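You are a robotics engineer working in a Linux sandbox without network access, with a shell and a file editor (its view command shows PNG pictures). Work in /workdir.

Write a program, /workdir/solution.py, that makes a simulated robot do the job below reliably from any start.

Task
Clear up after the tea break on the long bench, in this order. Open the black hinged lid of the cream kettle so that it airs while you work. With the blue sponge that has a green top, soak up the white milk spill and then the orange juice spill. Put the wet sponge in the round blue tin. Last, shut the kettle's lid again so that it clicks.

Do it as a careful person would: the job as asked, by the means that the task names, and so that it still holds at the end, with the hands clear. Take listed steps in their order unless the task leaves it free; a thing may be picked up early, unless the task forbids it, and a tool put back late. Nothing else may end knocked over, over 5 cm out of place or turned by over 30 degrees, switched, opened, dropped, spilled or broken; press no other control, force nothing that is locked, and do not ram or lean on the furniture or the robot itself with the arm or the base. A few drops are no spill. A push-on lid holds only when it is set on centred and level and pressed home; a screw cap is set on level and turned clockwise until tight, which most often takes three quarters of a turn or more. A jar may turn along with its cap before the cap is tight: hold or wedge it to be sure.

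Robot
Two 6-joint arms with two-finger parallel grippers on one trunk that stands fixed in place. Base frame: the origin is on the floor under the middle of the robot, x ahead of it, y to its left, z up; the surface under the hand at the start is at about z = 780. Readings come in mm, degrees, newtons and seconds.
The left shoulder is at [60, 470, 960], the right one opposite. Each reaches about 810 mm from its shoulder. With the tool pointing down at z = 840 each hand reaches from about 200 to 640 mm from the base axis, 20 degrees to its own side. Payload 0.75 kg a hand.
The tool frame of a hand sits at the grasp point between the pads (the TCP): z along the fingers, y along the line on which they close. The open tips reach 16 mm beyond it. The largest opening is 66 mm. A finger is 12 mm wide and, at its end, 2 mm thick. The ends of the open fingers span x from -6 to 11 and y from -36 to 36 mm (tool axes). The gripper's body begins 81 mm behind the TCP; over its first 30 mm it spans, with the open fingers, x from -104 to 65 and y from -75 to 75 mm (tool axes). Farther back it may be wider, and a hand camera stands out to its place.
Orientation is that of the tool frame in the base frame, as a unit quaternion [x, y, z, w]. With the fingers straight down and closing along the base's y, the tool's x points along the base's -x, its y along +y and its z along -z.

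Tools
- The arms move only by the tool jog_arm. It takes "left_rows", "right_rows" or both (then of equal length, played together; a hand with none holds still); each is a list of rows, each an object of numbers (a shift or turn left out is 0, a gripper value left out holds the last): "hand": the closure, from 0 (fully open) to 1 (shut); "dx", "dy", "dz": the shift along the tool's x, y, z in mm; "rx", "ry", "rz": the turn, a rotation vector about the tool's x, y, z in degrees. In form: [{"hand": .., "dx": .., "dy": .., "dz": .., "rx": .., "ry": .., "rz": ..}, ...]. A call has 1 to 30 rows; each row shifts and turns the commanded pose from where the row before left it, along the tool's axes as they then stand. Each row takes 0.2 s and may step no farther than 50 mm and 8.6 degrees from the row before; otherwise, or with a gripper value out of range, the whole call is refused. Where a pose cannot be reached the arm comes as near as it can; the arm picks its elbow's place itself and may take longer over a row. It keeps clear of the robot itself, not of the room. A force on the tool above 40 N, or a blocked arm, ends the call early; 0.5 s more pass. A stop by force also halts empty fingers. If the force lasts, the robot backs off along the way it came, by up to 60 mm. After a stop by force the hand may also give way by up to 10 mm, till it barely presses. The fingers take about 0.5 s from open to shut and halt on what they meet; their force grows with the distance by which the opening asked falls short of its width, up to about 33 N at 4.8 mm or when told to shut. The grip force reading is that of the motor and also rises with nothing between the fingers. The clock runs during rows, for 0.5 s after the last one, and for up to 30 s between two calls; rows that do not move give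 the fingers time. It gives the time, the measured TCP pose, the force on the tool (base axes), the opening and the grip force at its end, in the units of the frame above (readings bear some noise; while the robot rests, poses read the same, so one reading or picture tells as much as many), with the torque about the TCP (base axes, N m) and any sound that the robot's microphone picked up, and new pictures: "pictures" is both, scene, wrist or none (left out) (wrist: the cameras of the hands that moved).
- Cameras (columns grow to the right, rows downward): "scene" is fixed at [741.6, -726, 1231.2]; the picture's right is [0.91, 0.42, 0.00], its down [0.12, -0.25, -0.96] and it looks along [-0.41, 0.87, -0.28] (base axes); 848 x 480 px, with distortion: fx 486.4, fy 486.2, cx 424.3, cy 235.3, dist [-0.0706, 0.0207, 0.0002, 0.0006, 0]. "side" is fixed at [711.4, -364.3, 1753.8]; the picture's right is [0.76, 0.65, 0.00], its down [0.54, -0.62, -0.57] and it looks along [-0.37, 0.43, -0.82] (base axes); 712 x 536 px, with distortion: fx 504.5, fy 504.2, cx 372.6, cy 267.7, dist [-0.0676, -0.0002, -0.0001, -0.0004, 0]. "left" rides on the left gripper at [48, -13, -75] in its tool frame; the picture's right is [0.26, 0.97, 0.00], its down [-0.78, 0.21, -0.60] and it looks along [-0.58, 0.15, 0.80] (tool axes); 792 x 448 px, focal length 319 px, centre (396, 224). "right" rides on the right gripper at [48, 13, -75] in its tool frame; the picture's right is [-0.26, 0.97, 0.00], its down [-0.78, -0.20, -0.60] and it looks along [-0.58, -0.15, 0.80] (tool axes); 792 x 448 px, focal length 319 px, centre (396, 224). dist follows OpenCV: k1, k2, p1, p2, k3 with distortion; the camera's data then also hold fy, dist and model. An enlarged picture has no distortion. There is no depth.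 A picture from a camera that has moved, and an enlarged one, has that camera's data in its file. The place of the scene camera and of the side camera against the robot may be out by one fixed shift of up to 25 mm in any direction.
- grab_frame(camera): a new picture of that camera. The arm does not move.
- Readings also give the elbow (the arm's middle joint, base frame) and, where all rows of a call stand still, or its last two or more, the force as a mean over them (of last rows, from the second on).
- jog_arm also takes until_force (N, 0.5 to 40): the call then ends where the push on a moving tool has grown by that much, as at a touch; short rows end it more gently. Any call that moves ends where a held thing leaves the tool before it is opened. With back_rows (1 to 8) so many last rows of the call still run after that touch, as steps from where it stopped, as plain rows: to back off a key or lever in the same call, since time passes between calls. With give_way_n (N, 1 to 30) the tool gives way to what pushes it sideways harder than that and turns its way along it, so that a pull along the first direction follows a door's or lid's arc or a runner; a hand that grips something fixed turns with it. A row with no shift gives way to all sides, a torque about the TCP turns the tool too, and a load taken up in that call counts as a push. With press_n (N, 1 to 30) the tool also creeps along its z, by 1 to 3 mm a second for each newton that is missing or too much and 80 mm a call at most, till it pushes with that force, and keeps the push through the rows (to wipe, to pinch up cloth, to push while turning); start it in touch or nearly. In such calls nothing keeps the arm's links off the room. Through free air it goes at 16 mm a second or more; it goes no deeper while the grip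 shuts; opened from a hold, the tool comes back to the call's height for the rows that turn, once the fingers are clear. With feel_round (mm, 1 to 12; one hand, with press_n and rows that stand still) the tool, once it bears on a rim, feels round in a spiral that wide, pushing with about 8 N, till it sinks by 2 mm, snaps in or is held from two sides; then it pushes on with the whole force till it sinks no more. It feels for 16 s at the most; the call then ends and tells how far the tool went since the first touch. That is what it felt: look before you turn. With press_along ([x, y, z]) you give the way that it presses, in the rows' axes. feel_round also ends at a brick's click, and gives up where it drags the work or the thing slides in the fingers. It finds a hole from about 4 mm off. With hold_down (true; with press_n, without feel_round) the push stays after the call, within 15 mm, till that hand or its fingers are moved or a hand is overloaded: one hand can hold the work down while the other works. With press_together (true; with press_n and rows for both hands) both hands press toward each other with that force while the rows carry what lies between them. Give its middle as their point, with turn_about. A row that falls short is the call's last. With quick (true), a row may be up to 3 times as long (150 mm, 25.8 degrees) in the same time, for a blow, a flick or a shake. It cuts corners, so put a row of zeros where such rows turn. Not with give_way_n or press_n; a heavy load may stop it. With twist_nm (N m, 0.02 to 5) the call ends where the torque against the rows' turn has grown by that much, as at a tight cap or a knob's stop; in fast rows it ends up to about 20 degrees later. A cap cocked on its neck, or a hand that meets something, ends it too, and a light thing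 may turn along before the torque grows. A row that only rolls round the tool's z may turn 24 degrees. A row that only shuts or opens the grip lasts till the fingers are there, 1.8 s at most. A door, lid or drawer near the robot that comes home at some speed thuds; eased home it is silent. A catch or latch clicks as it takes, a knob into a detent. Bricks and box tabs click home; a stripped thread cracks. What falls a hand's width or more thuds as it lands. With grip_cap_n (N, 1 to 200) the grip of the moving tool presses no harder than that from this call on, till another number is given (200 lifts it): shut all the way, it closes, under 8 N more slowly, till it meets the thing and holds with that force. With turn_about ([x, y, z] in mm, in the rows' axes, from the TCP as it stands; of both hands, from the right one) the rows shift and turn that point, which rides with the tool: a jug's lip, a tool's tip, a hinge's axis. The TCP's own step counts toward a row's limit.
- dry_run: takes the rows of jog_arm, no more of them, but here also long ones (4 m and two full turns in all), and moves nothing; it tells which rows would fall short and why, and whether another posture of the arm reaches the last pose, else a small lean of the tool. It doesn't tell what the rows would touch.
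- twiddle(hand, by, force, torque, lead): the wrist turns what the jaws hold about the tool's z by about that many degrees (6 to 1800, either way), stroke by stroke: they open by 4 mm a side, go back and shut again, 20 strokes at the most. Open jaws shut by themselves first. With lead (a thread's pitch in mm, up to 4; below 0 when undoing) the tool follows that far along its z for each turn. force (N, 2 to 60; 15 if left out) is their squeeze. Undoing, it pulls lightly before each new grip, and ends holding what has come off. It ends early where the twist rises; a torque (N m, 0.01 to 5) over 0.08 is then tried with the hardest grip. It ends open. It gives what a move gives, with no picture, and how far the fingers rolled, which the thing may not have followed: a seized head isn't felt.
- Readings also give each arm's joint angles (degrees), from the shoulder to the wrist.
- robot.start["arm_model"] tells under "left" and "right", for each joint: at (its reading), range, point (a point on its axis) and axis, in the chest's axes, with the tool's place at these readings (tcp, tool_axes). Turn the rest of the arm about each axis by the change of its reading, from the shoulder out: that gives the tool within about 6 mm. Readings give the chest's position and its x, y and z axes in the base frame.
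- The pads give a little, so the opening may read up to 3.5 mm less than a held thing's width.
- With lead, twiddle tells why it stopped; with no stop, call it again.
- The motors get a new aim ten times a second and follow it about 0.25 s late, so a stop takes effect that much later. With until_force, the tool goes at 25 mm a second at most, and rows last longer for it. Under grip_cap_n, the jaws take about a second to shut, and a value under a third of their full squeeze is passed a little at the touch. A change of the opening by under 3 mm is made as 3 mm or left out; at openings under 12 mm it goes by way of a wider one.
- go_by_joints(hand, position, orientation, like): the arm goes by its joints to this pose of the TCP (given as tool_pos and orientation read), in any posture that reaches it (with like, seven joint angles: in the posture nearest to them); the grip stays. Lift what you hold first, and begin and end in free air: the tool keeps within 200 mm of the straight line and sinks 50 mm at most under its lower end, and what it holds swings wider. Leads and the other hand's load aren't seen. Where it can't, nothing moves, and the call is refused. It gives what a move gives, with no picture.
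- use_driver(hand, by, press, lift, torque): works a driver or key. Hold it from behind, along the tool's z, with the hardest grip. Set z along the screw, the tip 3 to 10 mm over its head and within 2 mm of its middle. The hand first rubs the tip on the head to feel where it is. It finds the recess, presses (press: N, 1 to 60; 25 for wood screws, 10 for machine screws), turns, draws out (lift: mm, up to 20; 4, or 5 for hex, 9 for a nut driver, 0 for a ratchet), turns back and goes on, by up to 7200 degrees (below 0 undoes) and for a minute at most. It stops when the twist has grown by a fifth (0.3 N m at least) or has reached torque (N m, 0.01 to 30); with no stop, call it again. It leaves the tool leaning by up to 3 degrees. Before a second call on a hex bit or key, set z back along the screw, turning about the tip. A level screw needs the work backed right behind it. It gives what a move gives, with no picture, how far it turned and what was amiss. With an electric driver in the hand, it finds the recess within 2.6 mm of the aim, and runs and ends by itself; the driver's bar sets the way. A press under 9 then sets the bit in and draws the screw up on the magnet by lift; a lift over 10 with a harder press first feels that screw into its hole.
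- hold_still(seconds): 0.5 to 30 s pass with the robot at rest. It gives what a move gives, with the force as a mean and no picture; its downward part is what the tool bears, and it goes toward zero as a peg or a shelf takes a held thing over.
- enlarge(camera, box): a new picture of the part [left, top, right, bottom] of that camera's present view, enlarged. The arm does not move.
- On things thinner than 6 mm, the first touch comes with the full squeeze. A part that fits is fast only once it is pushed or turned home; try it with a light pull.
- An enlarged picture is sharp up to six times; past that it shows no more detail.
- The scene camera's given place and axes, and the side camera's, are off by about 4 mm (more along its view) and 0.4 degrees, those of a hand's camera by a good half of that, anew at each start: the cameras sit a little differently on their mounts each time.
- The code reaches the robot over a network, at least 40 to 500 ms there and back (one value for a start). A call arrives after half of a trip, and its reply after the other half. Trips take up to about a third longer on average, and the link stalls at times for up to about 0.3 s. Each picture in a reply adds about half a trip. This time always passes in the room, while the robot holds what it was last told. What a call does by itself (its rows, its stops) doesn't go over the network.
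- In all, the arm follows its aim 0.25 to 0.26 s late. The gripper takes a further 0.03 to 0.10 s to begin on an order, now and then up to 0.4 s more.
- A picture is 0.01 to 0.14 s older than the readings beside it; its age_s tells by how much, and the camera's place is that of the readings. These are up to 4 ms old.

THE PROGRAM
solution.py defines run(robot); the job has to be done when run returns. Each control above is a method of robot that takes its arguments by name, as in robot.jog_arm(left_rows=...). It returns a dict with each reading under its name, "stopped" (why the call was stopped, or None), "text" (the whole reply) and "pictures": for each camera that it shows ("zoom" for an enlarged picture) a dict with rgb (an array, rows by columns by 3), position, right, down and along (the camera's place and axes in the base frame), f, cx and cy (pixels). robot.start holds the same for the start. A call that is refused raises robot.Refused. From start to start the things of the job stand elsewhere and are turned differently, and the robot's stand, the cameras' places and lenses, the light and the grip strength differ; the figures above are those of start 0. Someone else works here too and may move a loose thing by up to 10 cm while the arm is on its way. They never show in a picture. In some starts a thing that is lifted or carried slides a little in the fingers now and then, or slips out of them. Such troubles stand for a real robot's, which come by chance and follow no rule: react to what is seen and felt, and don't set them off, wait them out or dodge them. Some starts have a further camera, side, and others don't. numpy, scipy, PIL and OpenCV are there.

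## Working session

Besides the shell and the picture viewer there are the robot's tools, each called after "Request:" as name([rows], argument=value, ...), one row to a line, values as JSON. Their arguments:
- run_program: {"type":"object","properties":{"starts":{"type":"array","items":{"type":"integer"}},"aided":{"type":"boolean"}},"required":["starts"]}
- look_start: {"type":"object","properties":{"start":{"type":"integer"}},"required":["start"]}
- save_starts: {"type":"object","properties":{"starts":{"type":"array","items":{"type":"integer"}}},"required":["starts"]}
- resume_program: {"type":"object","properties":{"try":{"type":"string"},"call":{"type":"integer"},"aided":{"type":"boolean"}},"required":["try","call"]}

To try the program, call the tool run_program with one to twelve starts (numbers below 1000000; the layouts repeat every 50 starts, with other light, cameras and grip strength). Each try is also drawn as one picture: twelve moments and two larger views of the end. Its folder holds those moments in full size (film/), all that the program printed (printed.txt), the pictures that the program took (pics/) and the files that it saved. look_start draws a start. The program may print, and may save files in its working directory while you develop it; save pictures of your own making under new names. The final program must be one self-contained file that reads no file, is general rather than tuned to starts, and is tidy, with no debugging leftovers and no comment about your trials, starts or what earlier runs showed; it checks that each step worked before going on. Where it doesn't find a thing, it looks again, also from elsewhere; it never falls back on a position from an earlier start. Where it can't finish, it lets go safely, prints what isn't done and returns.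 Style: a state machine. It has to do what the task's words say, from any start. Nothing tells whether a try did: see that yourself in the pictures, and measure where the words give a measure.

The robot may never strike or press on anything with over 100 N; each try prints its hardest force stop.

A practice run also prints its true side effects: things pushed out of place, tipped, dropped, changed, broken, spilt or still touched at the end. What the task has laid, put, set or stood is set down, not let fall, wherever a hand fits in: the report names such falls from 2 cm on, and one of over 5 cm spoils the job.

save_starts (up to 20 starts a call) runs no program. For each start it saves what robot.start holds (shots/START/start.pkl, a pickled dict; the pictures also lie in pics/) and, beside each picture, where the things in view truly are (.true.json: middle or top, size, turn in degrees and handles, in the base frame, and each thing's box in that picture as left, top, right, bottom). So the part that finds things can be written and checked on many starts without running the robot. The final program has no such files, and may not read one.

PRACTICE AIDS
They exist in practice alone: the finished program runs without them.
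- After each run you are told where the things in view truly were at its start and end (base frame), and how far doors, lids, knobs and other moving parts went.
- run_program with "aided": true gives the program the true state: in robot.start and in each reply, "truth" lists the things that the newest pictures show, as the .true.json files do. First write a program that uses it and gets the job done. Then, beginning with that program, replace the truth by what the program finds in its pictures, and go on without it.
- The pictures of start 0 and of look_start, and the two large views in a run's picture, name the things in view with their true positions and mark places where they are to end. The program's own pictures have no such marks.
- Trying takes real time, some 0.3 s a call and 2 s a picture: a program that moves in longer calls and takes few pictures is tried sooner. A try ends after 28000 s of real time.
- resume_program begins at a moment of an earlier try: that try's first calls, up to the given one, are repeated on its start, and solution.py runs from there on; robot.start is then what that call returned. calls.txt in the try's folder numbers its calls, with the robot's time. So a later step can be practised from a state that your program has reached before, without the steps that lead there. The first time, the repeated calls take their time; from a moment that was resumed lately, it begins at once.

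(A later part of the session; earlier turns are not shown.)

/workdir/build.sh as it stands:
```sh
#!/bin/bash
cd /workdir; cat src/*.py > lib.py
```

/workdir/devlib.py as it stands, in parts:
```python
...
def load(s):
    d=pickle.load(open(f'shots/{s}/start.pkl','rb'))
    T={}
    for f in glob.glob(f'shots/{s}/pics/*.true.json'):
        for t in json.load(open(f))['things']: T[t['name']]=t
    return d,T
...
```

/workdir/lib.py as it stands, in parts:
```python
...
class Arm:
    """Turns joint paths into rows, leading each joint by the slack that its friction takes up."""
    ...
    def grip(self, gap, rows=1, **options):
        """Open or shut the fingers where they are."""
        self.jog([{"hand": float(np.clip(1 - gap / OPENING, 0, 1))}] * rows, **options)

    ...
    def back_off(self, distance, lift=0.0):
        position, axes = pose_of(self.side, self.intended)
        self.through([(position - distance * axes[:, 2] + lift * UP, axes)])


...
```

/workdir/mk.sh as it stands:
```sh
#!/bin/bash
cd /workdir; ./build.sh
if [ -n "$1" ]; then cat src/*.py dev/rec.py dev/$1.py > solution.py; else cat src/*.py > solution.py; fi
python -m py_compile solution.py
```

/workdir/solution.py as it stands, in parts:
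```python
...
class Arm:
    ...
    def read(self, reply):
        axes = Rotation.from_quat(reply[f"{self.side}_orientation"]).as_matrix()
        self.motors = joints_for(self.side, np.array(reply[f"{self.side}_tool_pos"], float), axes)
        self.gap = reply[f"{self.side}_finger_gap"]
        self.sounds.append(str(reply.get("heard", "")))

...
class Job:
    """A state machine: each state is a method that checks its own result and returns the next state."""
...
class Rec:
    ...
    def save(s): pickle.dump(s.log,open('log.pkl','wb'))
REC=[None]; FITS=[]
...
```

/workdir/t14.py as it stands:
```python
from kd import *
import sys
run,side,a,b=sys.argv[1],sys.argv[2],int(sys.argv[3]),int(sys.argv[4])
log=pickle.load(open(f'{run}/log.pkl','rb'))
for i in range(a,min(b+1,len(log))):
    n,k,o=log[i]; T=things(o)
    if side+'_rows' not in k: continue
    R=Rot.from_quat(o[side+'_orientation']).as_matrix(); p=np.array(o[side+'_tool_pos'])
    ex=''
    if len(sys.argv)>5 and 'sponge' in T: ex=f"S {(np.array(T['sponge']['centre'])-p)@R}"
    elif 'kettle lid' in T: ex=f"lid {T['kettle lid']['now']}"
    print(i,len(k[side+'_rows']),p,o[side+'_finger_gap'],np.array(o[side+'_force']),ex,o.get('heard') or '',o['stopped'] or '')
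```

Request:
run_program(starts=[14,36,37,22], aided=true)

```text
start 14: the program crashed; ended at 0 s after 0 calls; force stops 0; side effects: none; picture: runs/028_start14/film.png
truly, at the start (base frame, mm): kettle lid middle [381.0, -403.0, 979.0], turned to -0.0 degrees (shut 0.0, open 82.0); sponge middle [294.0, 160.0, 796.0]; biscuit tin middle [636.0, -227.0, 822.0], turned -106.0 degrees; old television middle [672.0, 490.0, 1272.0], turned -90.0 degrees; kettle middle [380.0, -431.0, 878.0], turned -90.0 degrees; kettle switch middle [283.0, -455.0, 802.0], turned to -0.0 degrees (shut 0.0, open 14.0)
truly, at the end (base frame, mm): kettle lid middle [381.0, -403.0, 979.0], turned to -0.0 degrees (shut 0.0, open 82.0); sponge middle [294.0, 160.0, 796.0]; biscuit tin middle [636.0, -227.0, 822.0], turned -106.0 degrees; old television middle [672.0, 490.0, 1272.0], turned -90.0 degrees; kettle middle [380.0, -431.0, 878.0], turned -90.0 degrees; kettle switch middle [283.0, -455.0, 802.0], turned to -0.0 degrees (shut 0.0, open 14.0)
truly, parts that move: kettle lid turns from 0 (shut) to 82 (open) degrees: -0 at the start, -0 to -0 on the way, -0 at the end; kettle switch turns from 0 (shut) to 14 (open) degrees: -0 at the start, -0 to -0 on the way, -0 at the end
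Traceback (most recent call last):
  File "solution.py", line 1715, in run
    try: r.job.run()
         ~~~~~~~~~^^
  File "solution.py", line 1111, in run
    state = self.attempt(state) or self.recover
            ~~~~~~~~~~~~^^^^^^^
  File "solution.py", line 1116, in attempt
    return action(*arguments)
  File "solution.py", line 1259, in find_kettle
    fit = next(filter(None, self.kettle_sightings()), None)
  File "solution.py", line 1251, in kettle_sightings
    yield self.kettle_in(self.first_views.pop(0), [0])
          ~~~~~~~~~~~~~~^^^^^^^^^^^^^^^^^^^^^^^^^^^^^^
  File "solution.py", line 1685, in _kettle_in
    open('fits.txt','a').write(short(len(REC[0].log)-1,*(['none'] if f is None else [f.state,f.match,f.count,'tip',f.fingertip()]))+'\n')
                               ~~~~~^^^^^^^^^^^^^^^^^^^^^^^^^^^^^^^^^^^^^^^^^^^^^^^^^^^^^^^^^^^^^^^^^^^^^^^^^^^^^^^^^^^^^^^^^^^^^^^
  File "solution.py", line 1708, in short
    def short(*a): return _sh(*a).replace('array(','').replace('])',']').replace("'",'').replace('  ',' ')
                          ~~~^^^^
  File "solution.py", line 1696, in short
    def short(*a): return _sh(*a).replace('array(','').replace('])',']').replace("'",'').replace('  ',' ')
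                          ~~~^^^^
  File "solution.py", line 1696, in short
    def short(*a): return _sh(*a).replace('array(','').replace('])',']').replace("'",'').replace('  ',' ')
                          ~~~^^^^
  File "solution.py", line 1696, in short
    def short(*a): return _sh(*a).replace('array(','').replace('])',']').replace("'",'').replace('  ',' ')
                          ~~~^^^^
RecursionError: maximum recursion depth exceeded

start 36: the program crashed; ended at 0 s after 0 calls; force stops 0; side effects: none; picture: runs/028_start36/film.png
truly, at the start (base frame, mm): kettle lid middle [330.0, -254.0, 979.0], turned to -0.0 degrees (shut 0.0, open 82.0); sponge middle [389.0, 244.0, 796.0]; biscuit tin middle [544.0, -79.0, 822.0], turned -6.0 degrees; kettle middle [330.0, -282.0, 878.0], turned -90.0 degrees; old television middle [623.0, 640.0, 1272.0], turned -90.0 degrees; kettle switch middle [233.0, -306.0, 802.0], turned to -0.0 degrees (shut 0.0, open 14.0); yellow pot middle [350.0, -440.0, 830.0], turned 180.0 degrees
truly, at the end (base frame, mm): kettle lid middle [330.0, -254.0, 979.0], turned to -0.0 degrees (shut 0.0, open 82.0); sponge middle [389.0, 244.0, 796.0]; biscuit tin middle [544.0, -79.0, 822.0], turned -6.0 degrees; kettle middle [330.0, -282.0, 878.0], turned -90.0 degrees; old television middle [623.0, 640.0, 1272.0], turned -90.0 degrees; kettle switch middle [233.0, -306.0, 802.0], turned to -0.0 degrees (shut 0.0, open 14.0); yellow pot middle [350.0, -440.0, 830.0], turned 180.0 degrees
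truly, parts that move: kettle lid turns from 0 (shut) to 82 (open) degrees: -0 at the start, -0 to -0 on the way, -0 at the end; kettle switch turns from 0 (shut) to 14 (open) degrees: -0 at the start, -0 to -0 on the way, -0 at the end
Traceback (most recent call last):
  File "solution.py", line 1715, in run
    try: r.job.run()
         ~~~~~~~~~^^
  File "solution.py", line 1111, in run
    state = self.attempt(state) or self.recover
            ~~~~~~~~~~~~^^^^^^^
  File "solution.py", line 1116, in attempt
    return action(*arguments)
  File "solution.py", line 1259, in find_kettle
    fit = next(filter(None, self.kettle_sightings()), None)
  File "solution.py", line 1251, in kettle_sightings
    yield self.kettle_in(self.first_views.pop(0), [0])
          ~~~~~~~~~~~~~~^^^^^^^^^^^^^^^^^^^^^^^^^^^^^^
  File "solution.py", line 1685, in _kettle_in
    open('fits.txt','a').write(short(len(REC[0].log)-1,*(['none'] if f is None else [f.state,f.match,f.count,'tip',f.fingertip()]))+'\n')
                               ~~~~~^^^^^^^^^^^^^^^^^^^^^^^^^^^^^^^^^^^^^^^^^^^^^^^^^^^^^^^^^^^^^^^^^^^^^^^^^^^^^^^^^^^^^^^^^^^^^^^
  File "solution.py", line 1708, in short
    def short(*a): return _sh(*a).replace('array(','').replace('])',']').replace("'",'').replace('  ',' ')
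                          ~~~^^^^
  File "solution.py", line 1696, in short
    def short(*a): return _sh(*a).replace('array(','').replace('])',']').replace("'",'').replace('  ',' ')
                          ~~~^^^^
  File "solution.py", line 1696, in short
    def short(*a): return _sh(*a).replace('array(','').replace('])',']').replace("'",'').replace('  ',' ')
                          ~~~^^^^
  File "solution.py", line 1696, in short
    def short(*a): return _sh(*a).replace('array(','').replace('])',']').replace("'",'').replace('  ',' ')
                          ~~~^^^^
RecursionError: maximum recursion depth exceeded

start 37: the program crashed; ended at 0 s after 0 calls; force stops 0; side effects: none; picture: runs/028_start37/film.png
truly, at the start (base frame, mm): kettle lid middle [330.0, -254.0, 979.0], turned to -0.0 degrees (shut 0.0, open 82.0); sponge middle [359.0, 278.0, 796.0]; biscuit tin middle [530.0, -92.0, 822.0], turned 84.0 degrees; kettle middle [330.0, -282.0, 878.0], turned -90.0 degrees; old television middle [623.0, 640.0, 1272.0], turned -90.0 degrees; kettle switch middle [233.0, -306.0, 802.0], turned to -0.0 degrees (shut 0.0, open 14.0); yellow pot middle [350.0, -440.0, 830.0], turned 180.0 degrees
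truly, at the end (base frame, mm): kettle lid middle [330.0, -254.0, 979.0], turned to -0.0 degrees (shut 0.0, open 82.0); sponge middle [359.0, 278.0, 796.0]; biscuit tin middle [530.0, -92.0, 822.0], turned 84.0 degrees; kettle middle [330.0, -282.0, 878.0], turned -90.0 degrees; old television middle [623.0, 640.0, 1272.0], turned -90.0 degrees; kettle switch middle [233.0, -306.0, 802.0], turned to -0.0 degrees (shut 0.0, open 14.0); yellow pot middle [350.0, -440.0, 830.0], turned 180.0 degrees
truly, parts that move: kettle lid turns from 0 (shut) to 82 (open) degrees: -0 at the start, -0 to -0 on the way, -0 at the end; kettle switch turns from 0 (shut) to 14 (open) degrees: -0 at the start, -0 to -0 on the way, -0 at the end
Traceback (most recent call last):
  File "solution.py", line 1715, in run
    try: r.job.run()
         ~~~~~~~~~^^
  File "solution.py", line 1111, in run
    state = self.attempt(state) or self.recover
            ~~~~~~~~~~~~^^^^^^^
  File "solution.py", line 1116, in attempt
    return action(*arguments)
  File "solution.py", line 1259, in find_kettle
    fit = next(filter(None, self.kettle_sightings()), None)
  File "solution.py", line 1251, in kettle_sightings
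    yield self.kettle_in(self.first_views.pop(0), [0])
          ~~~~~~~~~~~~~~^^^^^^^^^^^^^^^^^^^^^^^^^^^^^^
  File "solution.py", line 1685, in _kettle_in
    open('fits.txt','a').write(short(len(REC[0].log)-1,*(['none'] if f is None else [f.state,f.match,f.count,'tip',f.fingertip()]))+'\n')
                               ~~~~~^^^^^^^^^^^^^^^^^^^^^^^^^^^^^^^^^^^^^^^^^^^^^^^^^^^^^^^^^^^^^^^^^^^^^^^^^^^^^^^^^^^^^^^^^^^^^^^
  File "solution.py", line 1708, in short
    def short(*a): return _sh(*a).replace('array(','').replace('])',']').replace("'",'').replace('  ',' ')
                          ~~~^^^^
  File "solution.py", line 1696, in short
    def short(*a): return _sh(*a).replace('array(','').replace('])',']').replace("'",'').replace('  ',' ')
                          ~~~^^^^
  File "solution.py", line 1696, in short
    def short(*a): return _sh(*a).replace('array(','').replace('])',']').replace("'",'').replace('  ',' ')
                          ~~~^^^^
  File "solution.py", line 1696, in short
    def short(*a): return _sh(*a).replace('array(','').replace('])',']').replace("'",'').replace('  ',' ')
                          ~~~^^^^
RecursionError: maximum recursion depth exceeded

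start 22: the program crashed; ended at 0 s after 0 calls; force stops 0; side effects: none; picture: runs/028_start22/film.png
truly, at the start (base frame, mm): kettle lid middle [380.0, -204.0, 979.0], turned to -0.0 degrees (shut 0.0, open 82.0); sponge middle [296.0, 339.0, 796.0]; biscuit tin middle [606.0, -103.0, 822.0], turned 0.0 degrees; kettle middle [380.0, -232.0, 878.0], turned -90.0 degrees; kettle switch middle [283.0, -256.0, 802.0], turned to -0.0 degrees (shut 0.0, open 14.0); yellow pot middle [400.0, -390.0, 830.0], turned 180.0 degrees
truly, at the end (base frame, mm): kettle lid middle [380.0, -204.0, 979.0], turned to -0.0 degrees (shut 0.0, open 82.0); sponge middle [296.0, 339.0, 796.0]; biscuit tin middle [606.0, -103.0, 822.0], turned 0.0 degrees; kettle middle [380.0, -232.0, 878.0], turned -90.0 degrees; kettle switch middle [283.0, -256.0, 802.0], turned to -0.0 degrees (shut 0.0, open 14.0); yellow pot middle [400.0, -390.0, 830.0], turned 180.0 degrees
truly, parts that move: kettle lid turns from 0 (shut) to 82 (open) degrees: -0 at the start, -0 to -0 on the way, -0 at the end; kettle switch turns from 0 (shut) to 14 (open) degrees: -0 at the start, -0 to -0 on the way, -0 at the end
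Traceback (most recent call last):
  File "solution.py", line 1715, in run
    try: r.job.run()
         ~~~~~~~~~^^
  File "solution.py", line 1111, in run
    state = self.attempt(state) or self.recover
            ~~~~~~~~~~~~^^^^^^^
  File "solution.py", line 1116, in attempt
    return action(*arguments)
  File "solution.py", line 1259, in find_kettle
    fit = next(filter(None, self.kettle_sightings()), None)
  File "solution.py", line 1251, in kettle_sightings
    yield self.kettle_in(self.first_views.pop(0), [0])
          ~~~~~~~~~~~~~~^^^^^^^^^^^^^^^^^^^^^^^^^^^^^^
  File "solution.py", line 1685, in _kettle_in
    open('fits.txt','a').write(short(len(REC[0].log)-1,*(['none'] if f is None else [f.state,f.match,f.count,'tip',f.fingertip()]))+'\n')
                               ~~~~~^^^^^^^^^^^^^^^^^^^^^^^^^^^^^^^^^^^^^^^^^^^^^^^^^^^^^^^^^^^^^^^^^^^^^^^^^^^^^^^^^^^^^^^^^^^^^^^
  File "solution.py", line 1708, in short
    def short(*a): return _sh(*a).replace('array(','').replace('])',']').replace("'",'').replace('  ',' ')
                          ~~~^^^^
  File "solution.py", line 1696, in short
    def short(*a): return _sh(*a).replace('array(','').replace('])',']').replace("'",'').replace('  ',' ')
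                          ~~~^^^^
  File "solution.py", line 1696, in short
    def short(*a): return _sh(*a).replace('array(','').replace('])',']').replace("'",'').replace('  ',' ')
                          ~~~^^^^
  File "solution.py", line 1696, in short
    def short(*a): return _sh(*a).replace('array(','').replace('])',']').replace("'",'').replace('  ',' ')
                          ~~~^^^^
RecursionError: maximum recursion depth exceeded
```

```bash
cd /workdir && cat > dev/d2.py <<'EOF'
def run(robot):
    r=REC[0]=Rec(robot); r.job=Job(r)
    try: r.job.run()
    finally: r.save()
EOF
./mk.sh d2; python -m pyflakes solution.py 2>&1 | head; cat > smoke.py <<'EOF'
"replays a recorded run's replies (whatever the program asks), to catch plain coding errors"
import sys, pickle, runpy, os, tempfile
log=pickle.load(open(sys.argv[1]+'/log.pkl','rb'))
class End(BaseException): pass
class R:
    Refused=type('Refused',(Exception,),{})
    start=log[0][2]; i=0
    def jog_arm(s,**k):
        pic='pictures' in k
        j=s.i+1
        side='left' if 'left_rows' in k else 'right'
        if pic:
            while j<len(log) and side not in log[j][2].get('pictures',{}): j+=1
        elif j<len(log) and 'pictures' in log[j][1]: j-=1
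        if j>=len(log): raise End
        s.i=j; return log[j][2]
ns=runpy.run_path('solution.py'); os.chdir(tempfile.mkdtemp())
try: ns['run'](R())
except End: print('log ended')
print(open('notes.txt').read()[:1500] if os.path.exists('notes.txt') else '')
EOF
time python smoke.py runs/018_start30 2>&1 | tail -40
```

```text
python3.13: No module named pyflakes
pry_catch: the kettle is not where it was
find_kettle: the kettle is nowhere in sight
pry_catch: the kettle is not where it was
log ended
[3] 8s cal kettle r 1.41 [-7.1 10.7] | lid -0.00 [0 0 0] 0
[7] 13s cal kettle r 0.54 [-3.2 -0.6] 
[9] 18s tip [43.1 0.4 185.9] 
[11] 27s levered 3 20.70 | lid 7.10 [0 -4 0] 2
[14] 37s drawn [-5.7 2.7 296.7] 10.37 0.84 | lid 2.90 [0 -4 0] 2
[21] 54s cal kettle r 0.12 [-0.3 -6.2] | lid 11.10 [0 -4 0] 1
[29] 62s TROUBLE pry_catch the kettle is not where it was [342 218 796] | lid 81.90 [0 -4 0] 1
[47] 235s TROUBLE find_kettle the kettle is nowhere in sight [372 -29 796] 
[51] 282s cal kettle r 0.56 [-0.7 11.4] 
[54] 286s cal kettle r 1.46 [10.8 1.1] 
[63] 299s TROUBLE pry_catch the kettle is not where it was [678 -298 800] 
[68] 306s cal kettle r 1.55 [-1.9 -5.4] 

real	0m30.515s
user	0m29.676s
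sys	0m1.005s
```

Request:
run_program(starts=[14,36,37,22], aided=true)

```text
start 14: the program ran to its end; ended at 413 s after 139 calls; force stops 0; side effects: none; picture: runs/029_start14/film.png
truly, at the start (base frame, mm): kettle lid middle [381.0, -403.0, 979.0], turned to -0.0 degrees (shut 0.0, open 82.0); sponge middle [294.0, 160.0, 796.0]; biscuit tin middle [636.0, -227.0, 822.0], turned -106.0 degrees; old television middle [672.0, 490.0, 1272.0], turned -90.0 degrees; kettle middle [380.0, -431.0, 878.0], turned -90.0 degrees; kettle switch middle [283.0, -455.0, 802.0], turned to -0.0 degrees (shut 0.0, open 14.0)
truly, at the end (base frame, mm): kettle lid middle [381.0, -405.0, 979.0], turned to -0.0 degrees (shut 0.0, open 82.0); sponge middle [633.0, -223.0, 800.0]; biscuit tin middle [636.0, -227.0, 822.0], turned -106.0 degrees; kettle middle [382.0, -433.0, 878.0], turned -88.0 degrees; old television middle [672.0, 490.0, 1272.0], turned -90.0 degrees; kettle switch middle [286.0, -461.0, 802.0], turned to 0.0 degrees (shut 0.0, open 14.0); yellow pot middle [400.0, -590.0, 830.0], turned -180.0 degrees
truly, parts that move: kettle lid turns from 0 (shut) to 82 (open) degrees: -0 at the start, -0 to 81.9 on the way, -0 at the end; kettle switch turns from 0 (shut) to 14 (open) degrees: -0 at the start, -0 to -0 on the way, 0 at the end
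press_lid: the kettle is not where it was
All done.

start 36: the program ran to its end; ended at 381 s after 137 calls; force stops 0; side effects: none; picture: runs/029_start36/film.png
truly, at the start (base frame, mm): kettle lid middle [330.0, -254.0, 979.0], turned to -0.0 degrees (shut 0.0, open 82.0); sponge middle [389.0, 244.0, 796.0]; biscuit tin middle [544.0, -79.0, 822.0], turned -6.0 degrees; kettle middle [330.0, -282.0, 878.0], turned -90.0 degrees; old television middle [623.0, 640.0, 1272.0], turned -90.0 degrees; kettle switch middle [233.0, -306.0, 802.0], turned to -0.0 degrees (shut 0.0, open 14.0); yellow pot middle [350.0, -440.0, 830.0], turned 180.0 degrees
truly, at the end (base frame, mm): kettle lid middle [330.0, -257.0, 979.0], turned to -0.0 degrees (shut 0.0, open 82.0); sponge middle [548.0, -85.0, 800.0]; biscuit tin middle [542.0, -74.0, 822.0], turned -8.0 degrees; old television middle [623.0, 640.0, 1272.0], turned -90.0 degrees; yellow pot middle [350.0, -440.0, 830.0], turned 180.0 degrees; kettle middle [331.0, -285.0, 878.0], turned -87.0 degrees; kettle switch middle [236.0, -315.0, 802.0], turned to 0.0 degrees (shut 0.0, open 14.0)
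truly, parts that move: kettle lid turns from 0 (shut) to 82 (open) degrees: -0 at the start, -0 to 81.9 on the way, -0 at the end; kettle switch turns from 0 (shut) to 14 (open) degrees: -0 at the start, -0 to -0 on the way, 0 at the end
All done.

start 37: the program ran to its end; ended at 276 s after 102 calls; force stops 0; side effects: none; picture: runs/029_start37/film.png
truly, at the start (base frame, mm): kettle lid middle [330.0, -254.0, 979.0], turned to -0.0 degrees (shut 0.0, open 82.0); sponge middle [359.0, 278.0, 796.0]; biscuit tin middle [530.0, -92.0, 822.0], turned 84.0 degrees; kettle middle [330.0, -282.0, 878.0], turned -90.0 degrees; old television middle [623.0, 640.0, 1272.0], turned -90.0 degrees; kettle switch middle [233.0, -306.0, 802.0], turned to -0.0 degrees (shut 0.0, open 14.0); yellow pot middle [350.0, -440.0, 830.0], turned 180.0 degrees
truly, at the end (base frame, mm): kettle lid middle [330.0, -256.0, 979.0], turned to -0.0 degrees (shut 0.0, open 82.0); sponge middle [488.0, -54.0, 831.0]; biscuit tin middle [518.0, -89.0, 822.0], turned 87.0 degrees; yellow pot middle [350.0, -440.0, 830.0], turned 180.0 degrees; old television middle [623.0, 640.0, 1272.0], turned -90.0 degrees; kettle middle [330.0, -284.0, 878.0], turned -87.0 degrees; kettle switch middle [235.0, -313.0, 802.0], turned to 0.0 degrees (shut 0.0, open 14.0)
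truly, parts that move: kettle lid turns from 0 (shut) to 82 (open) degrees: -0 at the start, -0 to 82 on the way, -0 at the end; kettle switch turns from 0 (shut) to 14 (open) degrees: -0 at the start, -0 to -0 on the way, 0 at the end
All done.

start 22: the program ran to its end; ended at 283 s after 114 calls; force stops 0; side effects: none; picture: runs/029_start22/film.png
truly, at the start (base frame, mm): kettle lid middle [380.0, -204.0, 979.0], turned to -0.0 degrees (shut 0.0, open 82.0); sponge middle [296.0, 339.0, 796.0]; biscuit tin middle [606.0, -103.0, 822.0], turned 0.0 degrees; kettle middle [380.0, -232.0, 878.0], turned -90.0 degrees; kettle switch middle [283.0, -256.0, 802.0], turned to -0.0 degrees (shut 0.0, open 14.0); yellow pot middle [400.0, -390.0, 830.0], turned 180.0 degrees
truly, at the end (base frame, mm): kettle lid middle [380.0, -205.0, 979.0], turned to -0.0 degrees (shut 0.0, open 82.0); sponge middle [601.0, -108.0, 800.0]; biscuit tin middle [605.0, -108.0, 822.0], turned 0.0 degrees; yellow pot middle [400.0, -390.0, 830.0], turned 180.0 degrees; kettle middle [380.0, -233.0, 878.0], turned -89.0 degrees; kettle switch middle [284.0, -259.0, 802.0], turned to 0.0 degrees (shut 0.0, open 14.0)
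truly, parts that move: kettle lid turns from 0 (shut) to 82 (open) degrees: -0 at the start, -0 to 82 on the way, -0 at the end; kettle switch turns from 0 (shut) to 14 (open) degrees: -0 at the start, -0 to -0 on the way, 0 at the end
All done.
```

```bash
cd /workdir && for s in 14 37; do echo == $s; grep -v " cal " runs/029_start$s/notes.txt | cut -c1-170; done; for s in 14 36 37 22; do grep " cal " runs/029_start$s/notes.txt | awk '{printf "%s%s:%s ",substr($4,1,1),$5,$6}'; echo; done
```

```text
== 14
[10] 21s tip [43.5 -0.5 185.4] 
[13] 30s levered 6 8.40 | lid 6.30 [0 -2 0] 1
[16] 34s drawn [55.6 -2.3 208.8] 1.86 0.68 | lid 2.90 [0 -2 0] 1
[24] 55s knob 23.20 | lid 3.10 [0 -2 0] 1
[26] 58s trial 0.77 0.57 | lid 15.50 [0 -2 0] 1
[27] 63s swung | lid 79.70 [1 -4 0] 2
[32] 73s tinfit [653 -222.8 776.2 13.2 0.4 -1.9] 0.78 124 
[32] 73s stock l {} T [265 132] S [-81 516] C None 
[32] 73s corner None 
[34] 79s tinfit [620.1 -216.6 775.6 50.4 0.1 2.4] 0.77 128 
[34] 79s stock l {juice: [75, 392]} T [227 191] S [-118 551] C None 
[34] 79s corner [68 550 -4] 
[36] 88s tinfit [640.3 -224 780 -3.8 -0.5 0.4] 0.62 48 
[36] 88s stock l {juice: [75, 392]} T [227 191] S [-102 563] C [68 549] 
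[38] 94s tinfit [629.3 -216.6 774.2 8  0.4 1.4] 0.82 110 
[38] 94s stock l {juice: [96, 390]} T [247 188] S [-89 561] C [85 551] 
[41] 107s tinfit [639.3 -213.1 775.5 8.4 0.6 1.5] 0.82 147 
[41] 107s stock r {juice: [93, 394], milk: [-13, 250]} T [249 190] S [-89 561] C [86 552] 
[42] 111s tinfit [638.6 -215 774.7 10.1 0.4 0.5] 0.69 111 
[42] 111s stock l {juice: [97, 391], milk: [-13, 250]} T [249 190] S [-88 563] C [86 553] 
[42] 111s corner [91 549 1] 
[42] 111s pick left 0 166.14 1 40.00 
[45] 123s sponge [295.7 164.8 780.1 167.2 0.1 2.1] 0.87 185 [294 160 796] 
[50] 132s sponge [295.7 163.6 778.8 165.8 -0.8 2 ] 0.85 123 [294 160 796] 
[52] 139s gripped 51.20 [-1.3 5.2 -0.4] 
[53] 141s lifted 51.00 [-0.9 4.9 0.1] 
[54] 142s over [347.6 25 780 ] 100 -20 
[57] 158s low [342 25 810] 
[58] 160s opened [342 20 796] 
[59] 162s drawn off [342 20 796] 
[62] 170s pick right -20 280.44 -1 40.00 
[65] 177s sponge [341.7 23.6 778.9 280 0.1 2.8] 0.92 197 [342 20 796] 
[65] 177s pick right -20 280.04 -1 40.00 
[68] 184s sponge [340.5 21.2 779.3 279.9 -0.3 4.2] 0.88 147 [342 20 796] 
[71] 190s sponge [345.9 21.5 782.7 280 0.8 -2.9] 0.82 189 [342 20 796] 
[76] 197s sponge [345 20.2 779.6 280 -0 -0.1] 0.91 125 [342 20 796] 
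[78] 204s gripped 54.60 [4.8 -2.7 -2.4] 
[79] 206s lifted 48.00 [3.9 -2.6 -1.7] 
[80] 207s wipe milk [377.6 -155 780 ] 64.76 38.67 
[83] 227s wiped 48.00 -4.28 [403 -199 796] 
[87] 239s residue 0 48.00 [7.6 1.6 -0 ] 
[88] 240s wipe juice [488.2 -14.3 780 ] -113.22 27.73 
[91] 260s wiped 48.00 -5.82 [473 9 796] 
[95] 271s residue 0 47.80 [2.2 -1.6 -1.9] 
[96] 272s tin [639.8 -215 780 ] [636 -227 822] 26.79 [28.8 57.7 45.4 -14.2 64.7 -129.6] 
[100] 290s tinfit [637.7 -219.8 776.4 57.7 0.7 0.9] 0.74 124 
[104] 300s low [636.6 -218 780 ] miss [3.1 0.2 10.8] aim [634.4 -214.2 811.9] [634 -222 811] 
[105] 303s opened [631 -222 800] 
[106] 306s drawn off [633 -223 800] [636 -227 822] 
[108] 310s tinfit [631.8 -219.5 782.7 13  0.5 1 ] 0.88 145 
[113] 333s TROUBLE press_lid the kettle is not where it was [633 -223 800] 
[126] 375s knob 23.20 | lid 81.70 [1 -4 0] 3
[127] 379s lowered | lid 7.10 [2 -2 0] 2
[136] 401s pressed 6 | lid 0.70 [2 -2 0] 2
== 37
[8] 17s tip [42.9 -1.6 186.3] 
[10] 25s levered 3 8.70 | lid 6.10 [-1 -1 0] 2
[13] 28s drawn [55.5 0.7 209 ] 2.29 0.80 | lid 2.90 [-1 -1 0] 2
[21] 48s knob 23.20 | lid 2.80 [-1 -1 0] 2
[23] 51s trial 0.82 0.66 | lid 16.90 [-1 -1 0] 2
[24] 55s swung | lid 81.20 [0 -2 0] 3
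[29] 66s tinfit [531.7 -68.3 776.1 4.4 1.6 -2.7] 0.86 127 
[29] 66s stock l {milk: [-37, 268], juice: [70, 424]} T [174 204] S [2 556] C None 
[29] 66s corner [61 576 -7] 
[31] 73s tinfit [540.7 -73.5 778.9 3.9 0.5 -1.9] 0.84 154 
[31] 73s stock l {milk: [-26, 270], juice: [89, 422]} T [182 199] S [32 566] C [80 573] 
[31] 73s corner [83 582 -7] 
[31] 73s pick left 40 9.43 -1 40.00 
[34] 86s sponge [368.5 278.8 780.6 9.9 -0.5 -0.9] 0.90 151 [359 278 796] 
[39] 93s sponge [368.3 279.5 780.1 9.5 0.8 -0.7] 0.83 247 [359 278 796] 
[41] 100s gripped 52.10 [5.9 -0 -10.3] 
[42] 102s lifted 44.10 [13.4 4.4 0.7] 
[43] 103s wipe milk [322.2 -18.9 780 ] -91.79 29.12 
[46] 121s wiped 21.70 -5.07 [287 -3 812] 
[51] 133s residue 44 21.70 [-15.9 -13 -15.2] 
[52] 134s wipe milk [324 -19.4 780 ] -91.66 29.00 
[55] 151s wiped 22.00 -4.85 [291 -5 812] 
[58] 156s residue 0 22.40 [-15.7 -11.9 -15.6] 
[59] 158s wipe juice [436.3 133.2 780 ] -1.83 38.33 
[62] 174s wiped 22.40 -6.73 [409 109 812] 
[66] 181s residue 0 22.40 [-6.2 -2.5 -25.9] 
[67] 183s tin [529.9 -89.3 780 ] [530 -92 822] 14.35 [-46.3 58.1 47.8 -22.3 34.4 -150.4] 
[70] 193s tinfit [528.2 -94 779.5 -4.7 0.1 0.8] 0.63 134 
[72] 198s low [528.8 -92.9 780 ] miss [1.8 -1.5 8.9] aim [520.8 -82 841.2] [500 -62 842] 
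[73] 200s opened [489 -55 831] 
[74] 203s drawn off [488 -54 831] [518 -89 822] 
[76] 211s tinfit [517.6 -97.8 786.3 2 -1.1 -0.5] 0.76 145 
[86] 241s knob 23.20 | lid 81.90 [0 -2 0] 3
[87] 245s lowered | lid 5.50 [0 -2 0] 3
[99] 267s pressed 9 | lid -0.00 [0 -2 0] 3
kr:2.11 kr:0.35 kr:0.21 kl:2.29 kl:2.17 tl:1.02 sl:0.08 sl:0.05 kl:8.60 tl:0.09 sl:0.09 tr:0.21 tl:0.00 sl:0.08 sl:0.09 sr:0.41 sr:0.19 tl:0.21 tr:0.67 kr:3.68 kr:16.26 kr:2.33 kr:1.16 kr:0.02 
kr:1.08 kr:0.51 kr:0.14 kl:4.92 sl:0.07 kl:6.15 tl:0.51 sl:0.13 kl:2.73 tl:0.14 sl:0.04 sl:0.07 tr:1.75 tr:0.15 tr:0.38 tr:0.87 kr:0.24 kr:0.08 kr:0.02 kr:0.05 
kr:0.76 kr:0.46 kr:0.07 kl:5.60 tl:0.92 sl:0.06 sl:0.18 tr:0.04 tr:3.22 kr:1.16 kr:0.12 kr:0.17 kr:0.01 
kr:0.10 kr:0.27 kr:0.03 kl:0.68 kr:2.23 tr:0.17 sl:0.44 sl:0.57 sr:0.57 sr:0.05 tl:1.16 tr:0.12 kr:1.06 kr:0.13 kr:0.20 kr:0.01 
```

View /workdir/runs/029_start37/film.png

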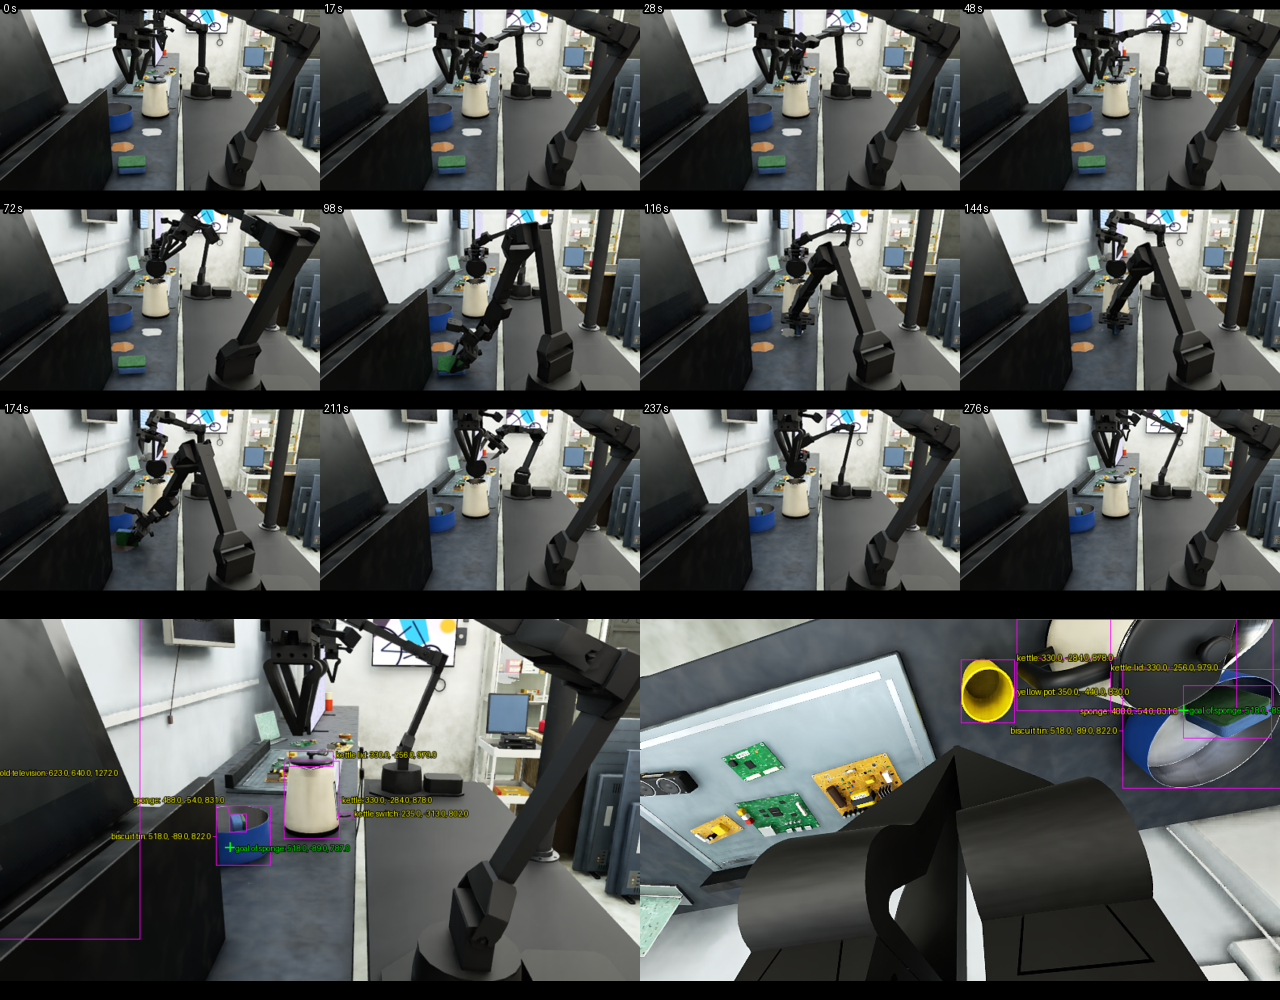

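```bash
cd /workdir && cat > dev/e1.py <<'EOF'
def run(robot):
    r=Rec(robot); a=Arm(r,'left')
    ims=[]
    def show(tag):
        o=r.jog_arm(left_rows=[{'dx':0}],pictures='both'); a.read(o); T=r.T['sponge']
        print(tag,a.position,a.gap,o['left_gripper_force'],T['centre'],(np.array(T['centre'])-a.position)@a.axes,[ (np.array(c)-a.position)@a.axes for c in T.get('corners',[])])
        ims.append(o['pictures']['left']['rgb'][100:400,130:660])
        for cam in ('scene','side'):
            try: p=r.grab_frame(camera=cam)['pictures'][cam]
            except r.Refused: ims.append(ims[-1]*0); continue
            q=np.array(T['centre'])-p['position']; u=p['cx']+p['f']*(q@p['right'])/(q@p['along']); v=p['cy']+p['f']*(q@p['down'])/(q@p['along'])
            s=110*p['f']/(q@p['along'])/70
            ims.append(r.enlarge(camera=cam,box=[int(u-70*s),int(v-50*s),int(u+70*s),int(v+30*s)])['pictures']['zoom']['rgb'])
    show('down')
    a.grip(0,2,grip_cap_n=6); show('shut')
    a.back_off(0,30); show('up')
    cv2.imwrite('m.png',np.vstack([np.hstack([cv2.resize((255*(i[...,::-1]/255)**.6).astype(np.uint8),(530,300)) for i in ims[k:k+3]]) for k in range(0,9,3)]))
EOF
./mk.sh e1; python t14.py runs/029_start37 left 38 47 s; sed -n 38,46p runs/029_start37/calls.txt | cut -c1-150
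```

```text
38 1 [346.4 280.4 842.3] 66.1 [ -0.5   1.6 -10.7] S [ 20.6 -16.3  40.2]  
39 1 [346.6 279.9 842.9] 66.1 [  0.5   2.  -10.3] S [ 21.  -15.8  40.8]  
40 19 [369.  313.6 813.7] 66.1 [ 1.1 -4.2  7.9] S [ 22.9 -15.4  -2.4]  
41 2 [368.4 314.9 812.4] 52.1 [0.6 1.  8.4] S [ 22.4 -15.8  -3.7]  
42 4 [366.  316.1 839.6] 44.1 [ -0.4   2.6 -11.1] S [ 26.  -12.7   7.8]  
43 2 [366.8 315.3 841.2] 35.7 [ 1.2 -1.1 -8.5] S [ 26.1 -11.8   8.4]  
44 18 [288.1   5.1 835.9] 33.1 [-8.6 12.4  5.5] S [ 9.8  0.5 26.2]  
45 30 [301.1 -26.  806.1] 21.7 [ 9.3 -4.3  2.8] S [ -8.9 -13.    3. ]  
46 25 [298.7   5.3 807.4] 21.7 [13.6 -8.5 -2.4] S [ -6.6 -13.2   2.8]  
47 4 [283.2   6.6 839. ] 21.7 [ -1.3   1.5 -10.5] S [ -9.9 -11.2   3.2]  
38 92.3 s jog_arm
39 93.2 s jog_arm
40 98.4 s jog_arm
41 100.5 s jog_arm
42 102.0 s jog_arm
43 103.1 s jog_arm
44 108.9 s jog_arm
45 115.6 s jog_arm
46 121.3 s jog_arm
```

Request:
resume_program(try="runs/029_start37", call=40, aided=true)

```text
start 37: the program ran to its end; ended at 109 s after 17 calls; force stops 0; side effects: sink sponge is still touched; picture: runs/030_start37/film.png
truly, at the start (base frame, mm): kettle lid middle [330.0, -254.0, 979.0], turned to -0.0 degrees (shut 0.0, open 82.0); sponge middle [359.0, 278.0, 796.0]; biscuit tin middle [530.0, -92.0, 822.0], turned 84.0 degrees; kettle middle [330.0, -282.0, 878.0], turned -90.0 degrees; old television middle [623.0, 640.0, 1272.0], turned -90.0 degrees; kettle switch middle [233.0, -306.0, 802.0], turned to -0.0 degrees (shut 0.0, open 14.0); yellow pot middle [350.0, -440.0, 830.0], turned 180.0 degrees
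truly, at the end (base frame, mm): kettle lid middle [332.0, -306.0, 1036.0], turned to 82.0 degrees (shut 0.0, open 82.0); sponge middle [358.0, 298.0, 816.0]; biscuit tin middle [530.0, -92.0, 822.0], turned 84.0 degrees; kettle middle [330.0, -284.0, 878.0], turned -87.0 degrees; yellow pot middle [350.0, -440.0, 830.0], turned 180.0 degrees; kettle switch middle [235.0, -313.0, 802.0], turned to 0.0 degrees (shut 0.0, open 14.0)
truly, parts that move: kettle lid turns from 0 (shut) to 82 (open) degrees: -0 at the start, -0 to 82 on the way, 82 at the end; kettle switch turns from 0 (shut) to 14 (open) degrees: -0 at the start, -0 to -0 on the way, 0 at the end
down [368.7 313.6 813.4] 66.1 0.1 [358.0, 291.0, 802.0] [ 22.5 -15.6  -2.4] [array([ 62.9, -36.3, -35. ]), array([ -1.4, -56.5,  26.6]), array([-18.8,   6.7,  25.5]), array([ 43.7,  26.2, -30.5])]
shut [368.2 315.  812.1] 51.7 3.6 [357.0, 292.0, 803.0] [ 21.5 -16.   -4.5] [array([ 61.2, -37. , -36.5]), array([ -2.8, -57.9,  23.4]), array([-19.2,   6.4,  24.1]), array([ 43.7,  24.8, -30.6])]
up [365.9 316.8 838. ] 35.3 3.7 [357.0, 298.0, 816.0] [ 26.8 -12.    7.4] [array([ 56.8, -30. , -35. ]), array([ -5.3, -53.8,  25.2]), array([-2.9,  7.3, 49.4]), array([56.5, 29.6, -8.4])]
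```

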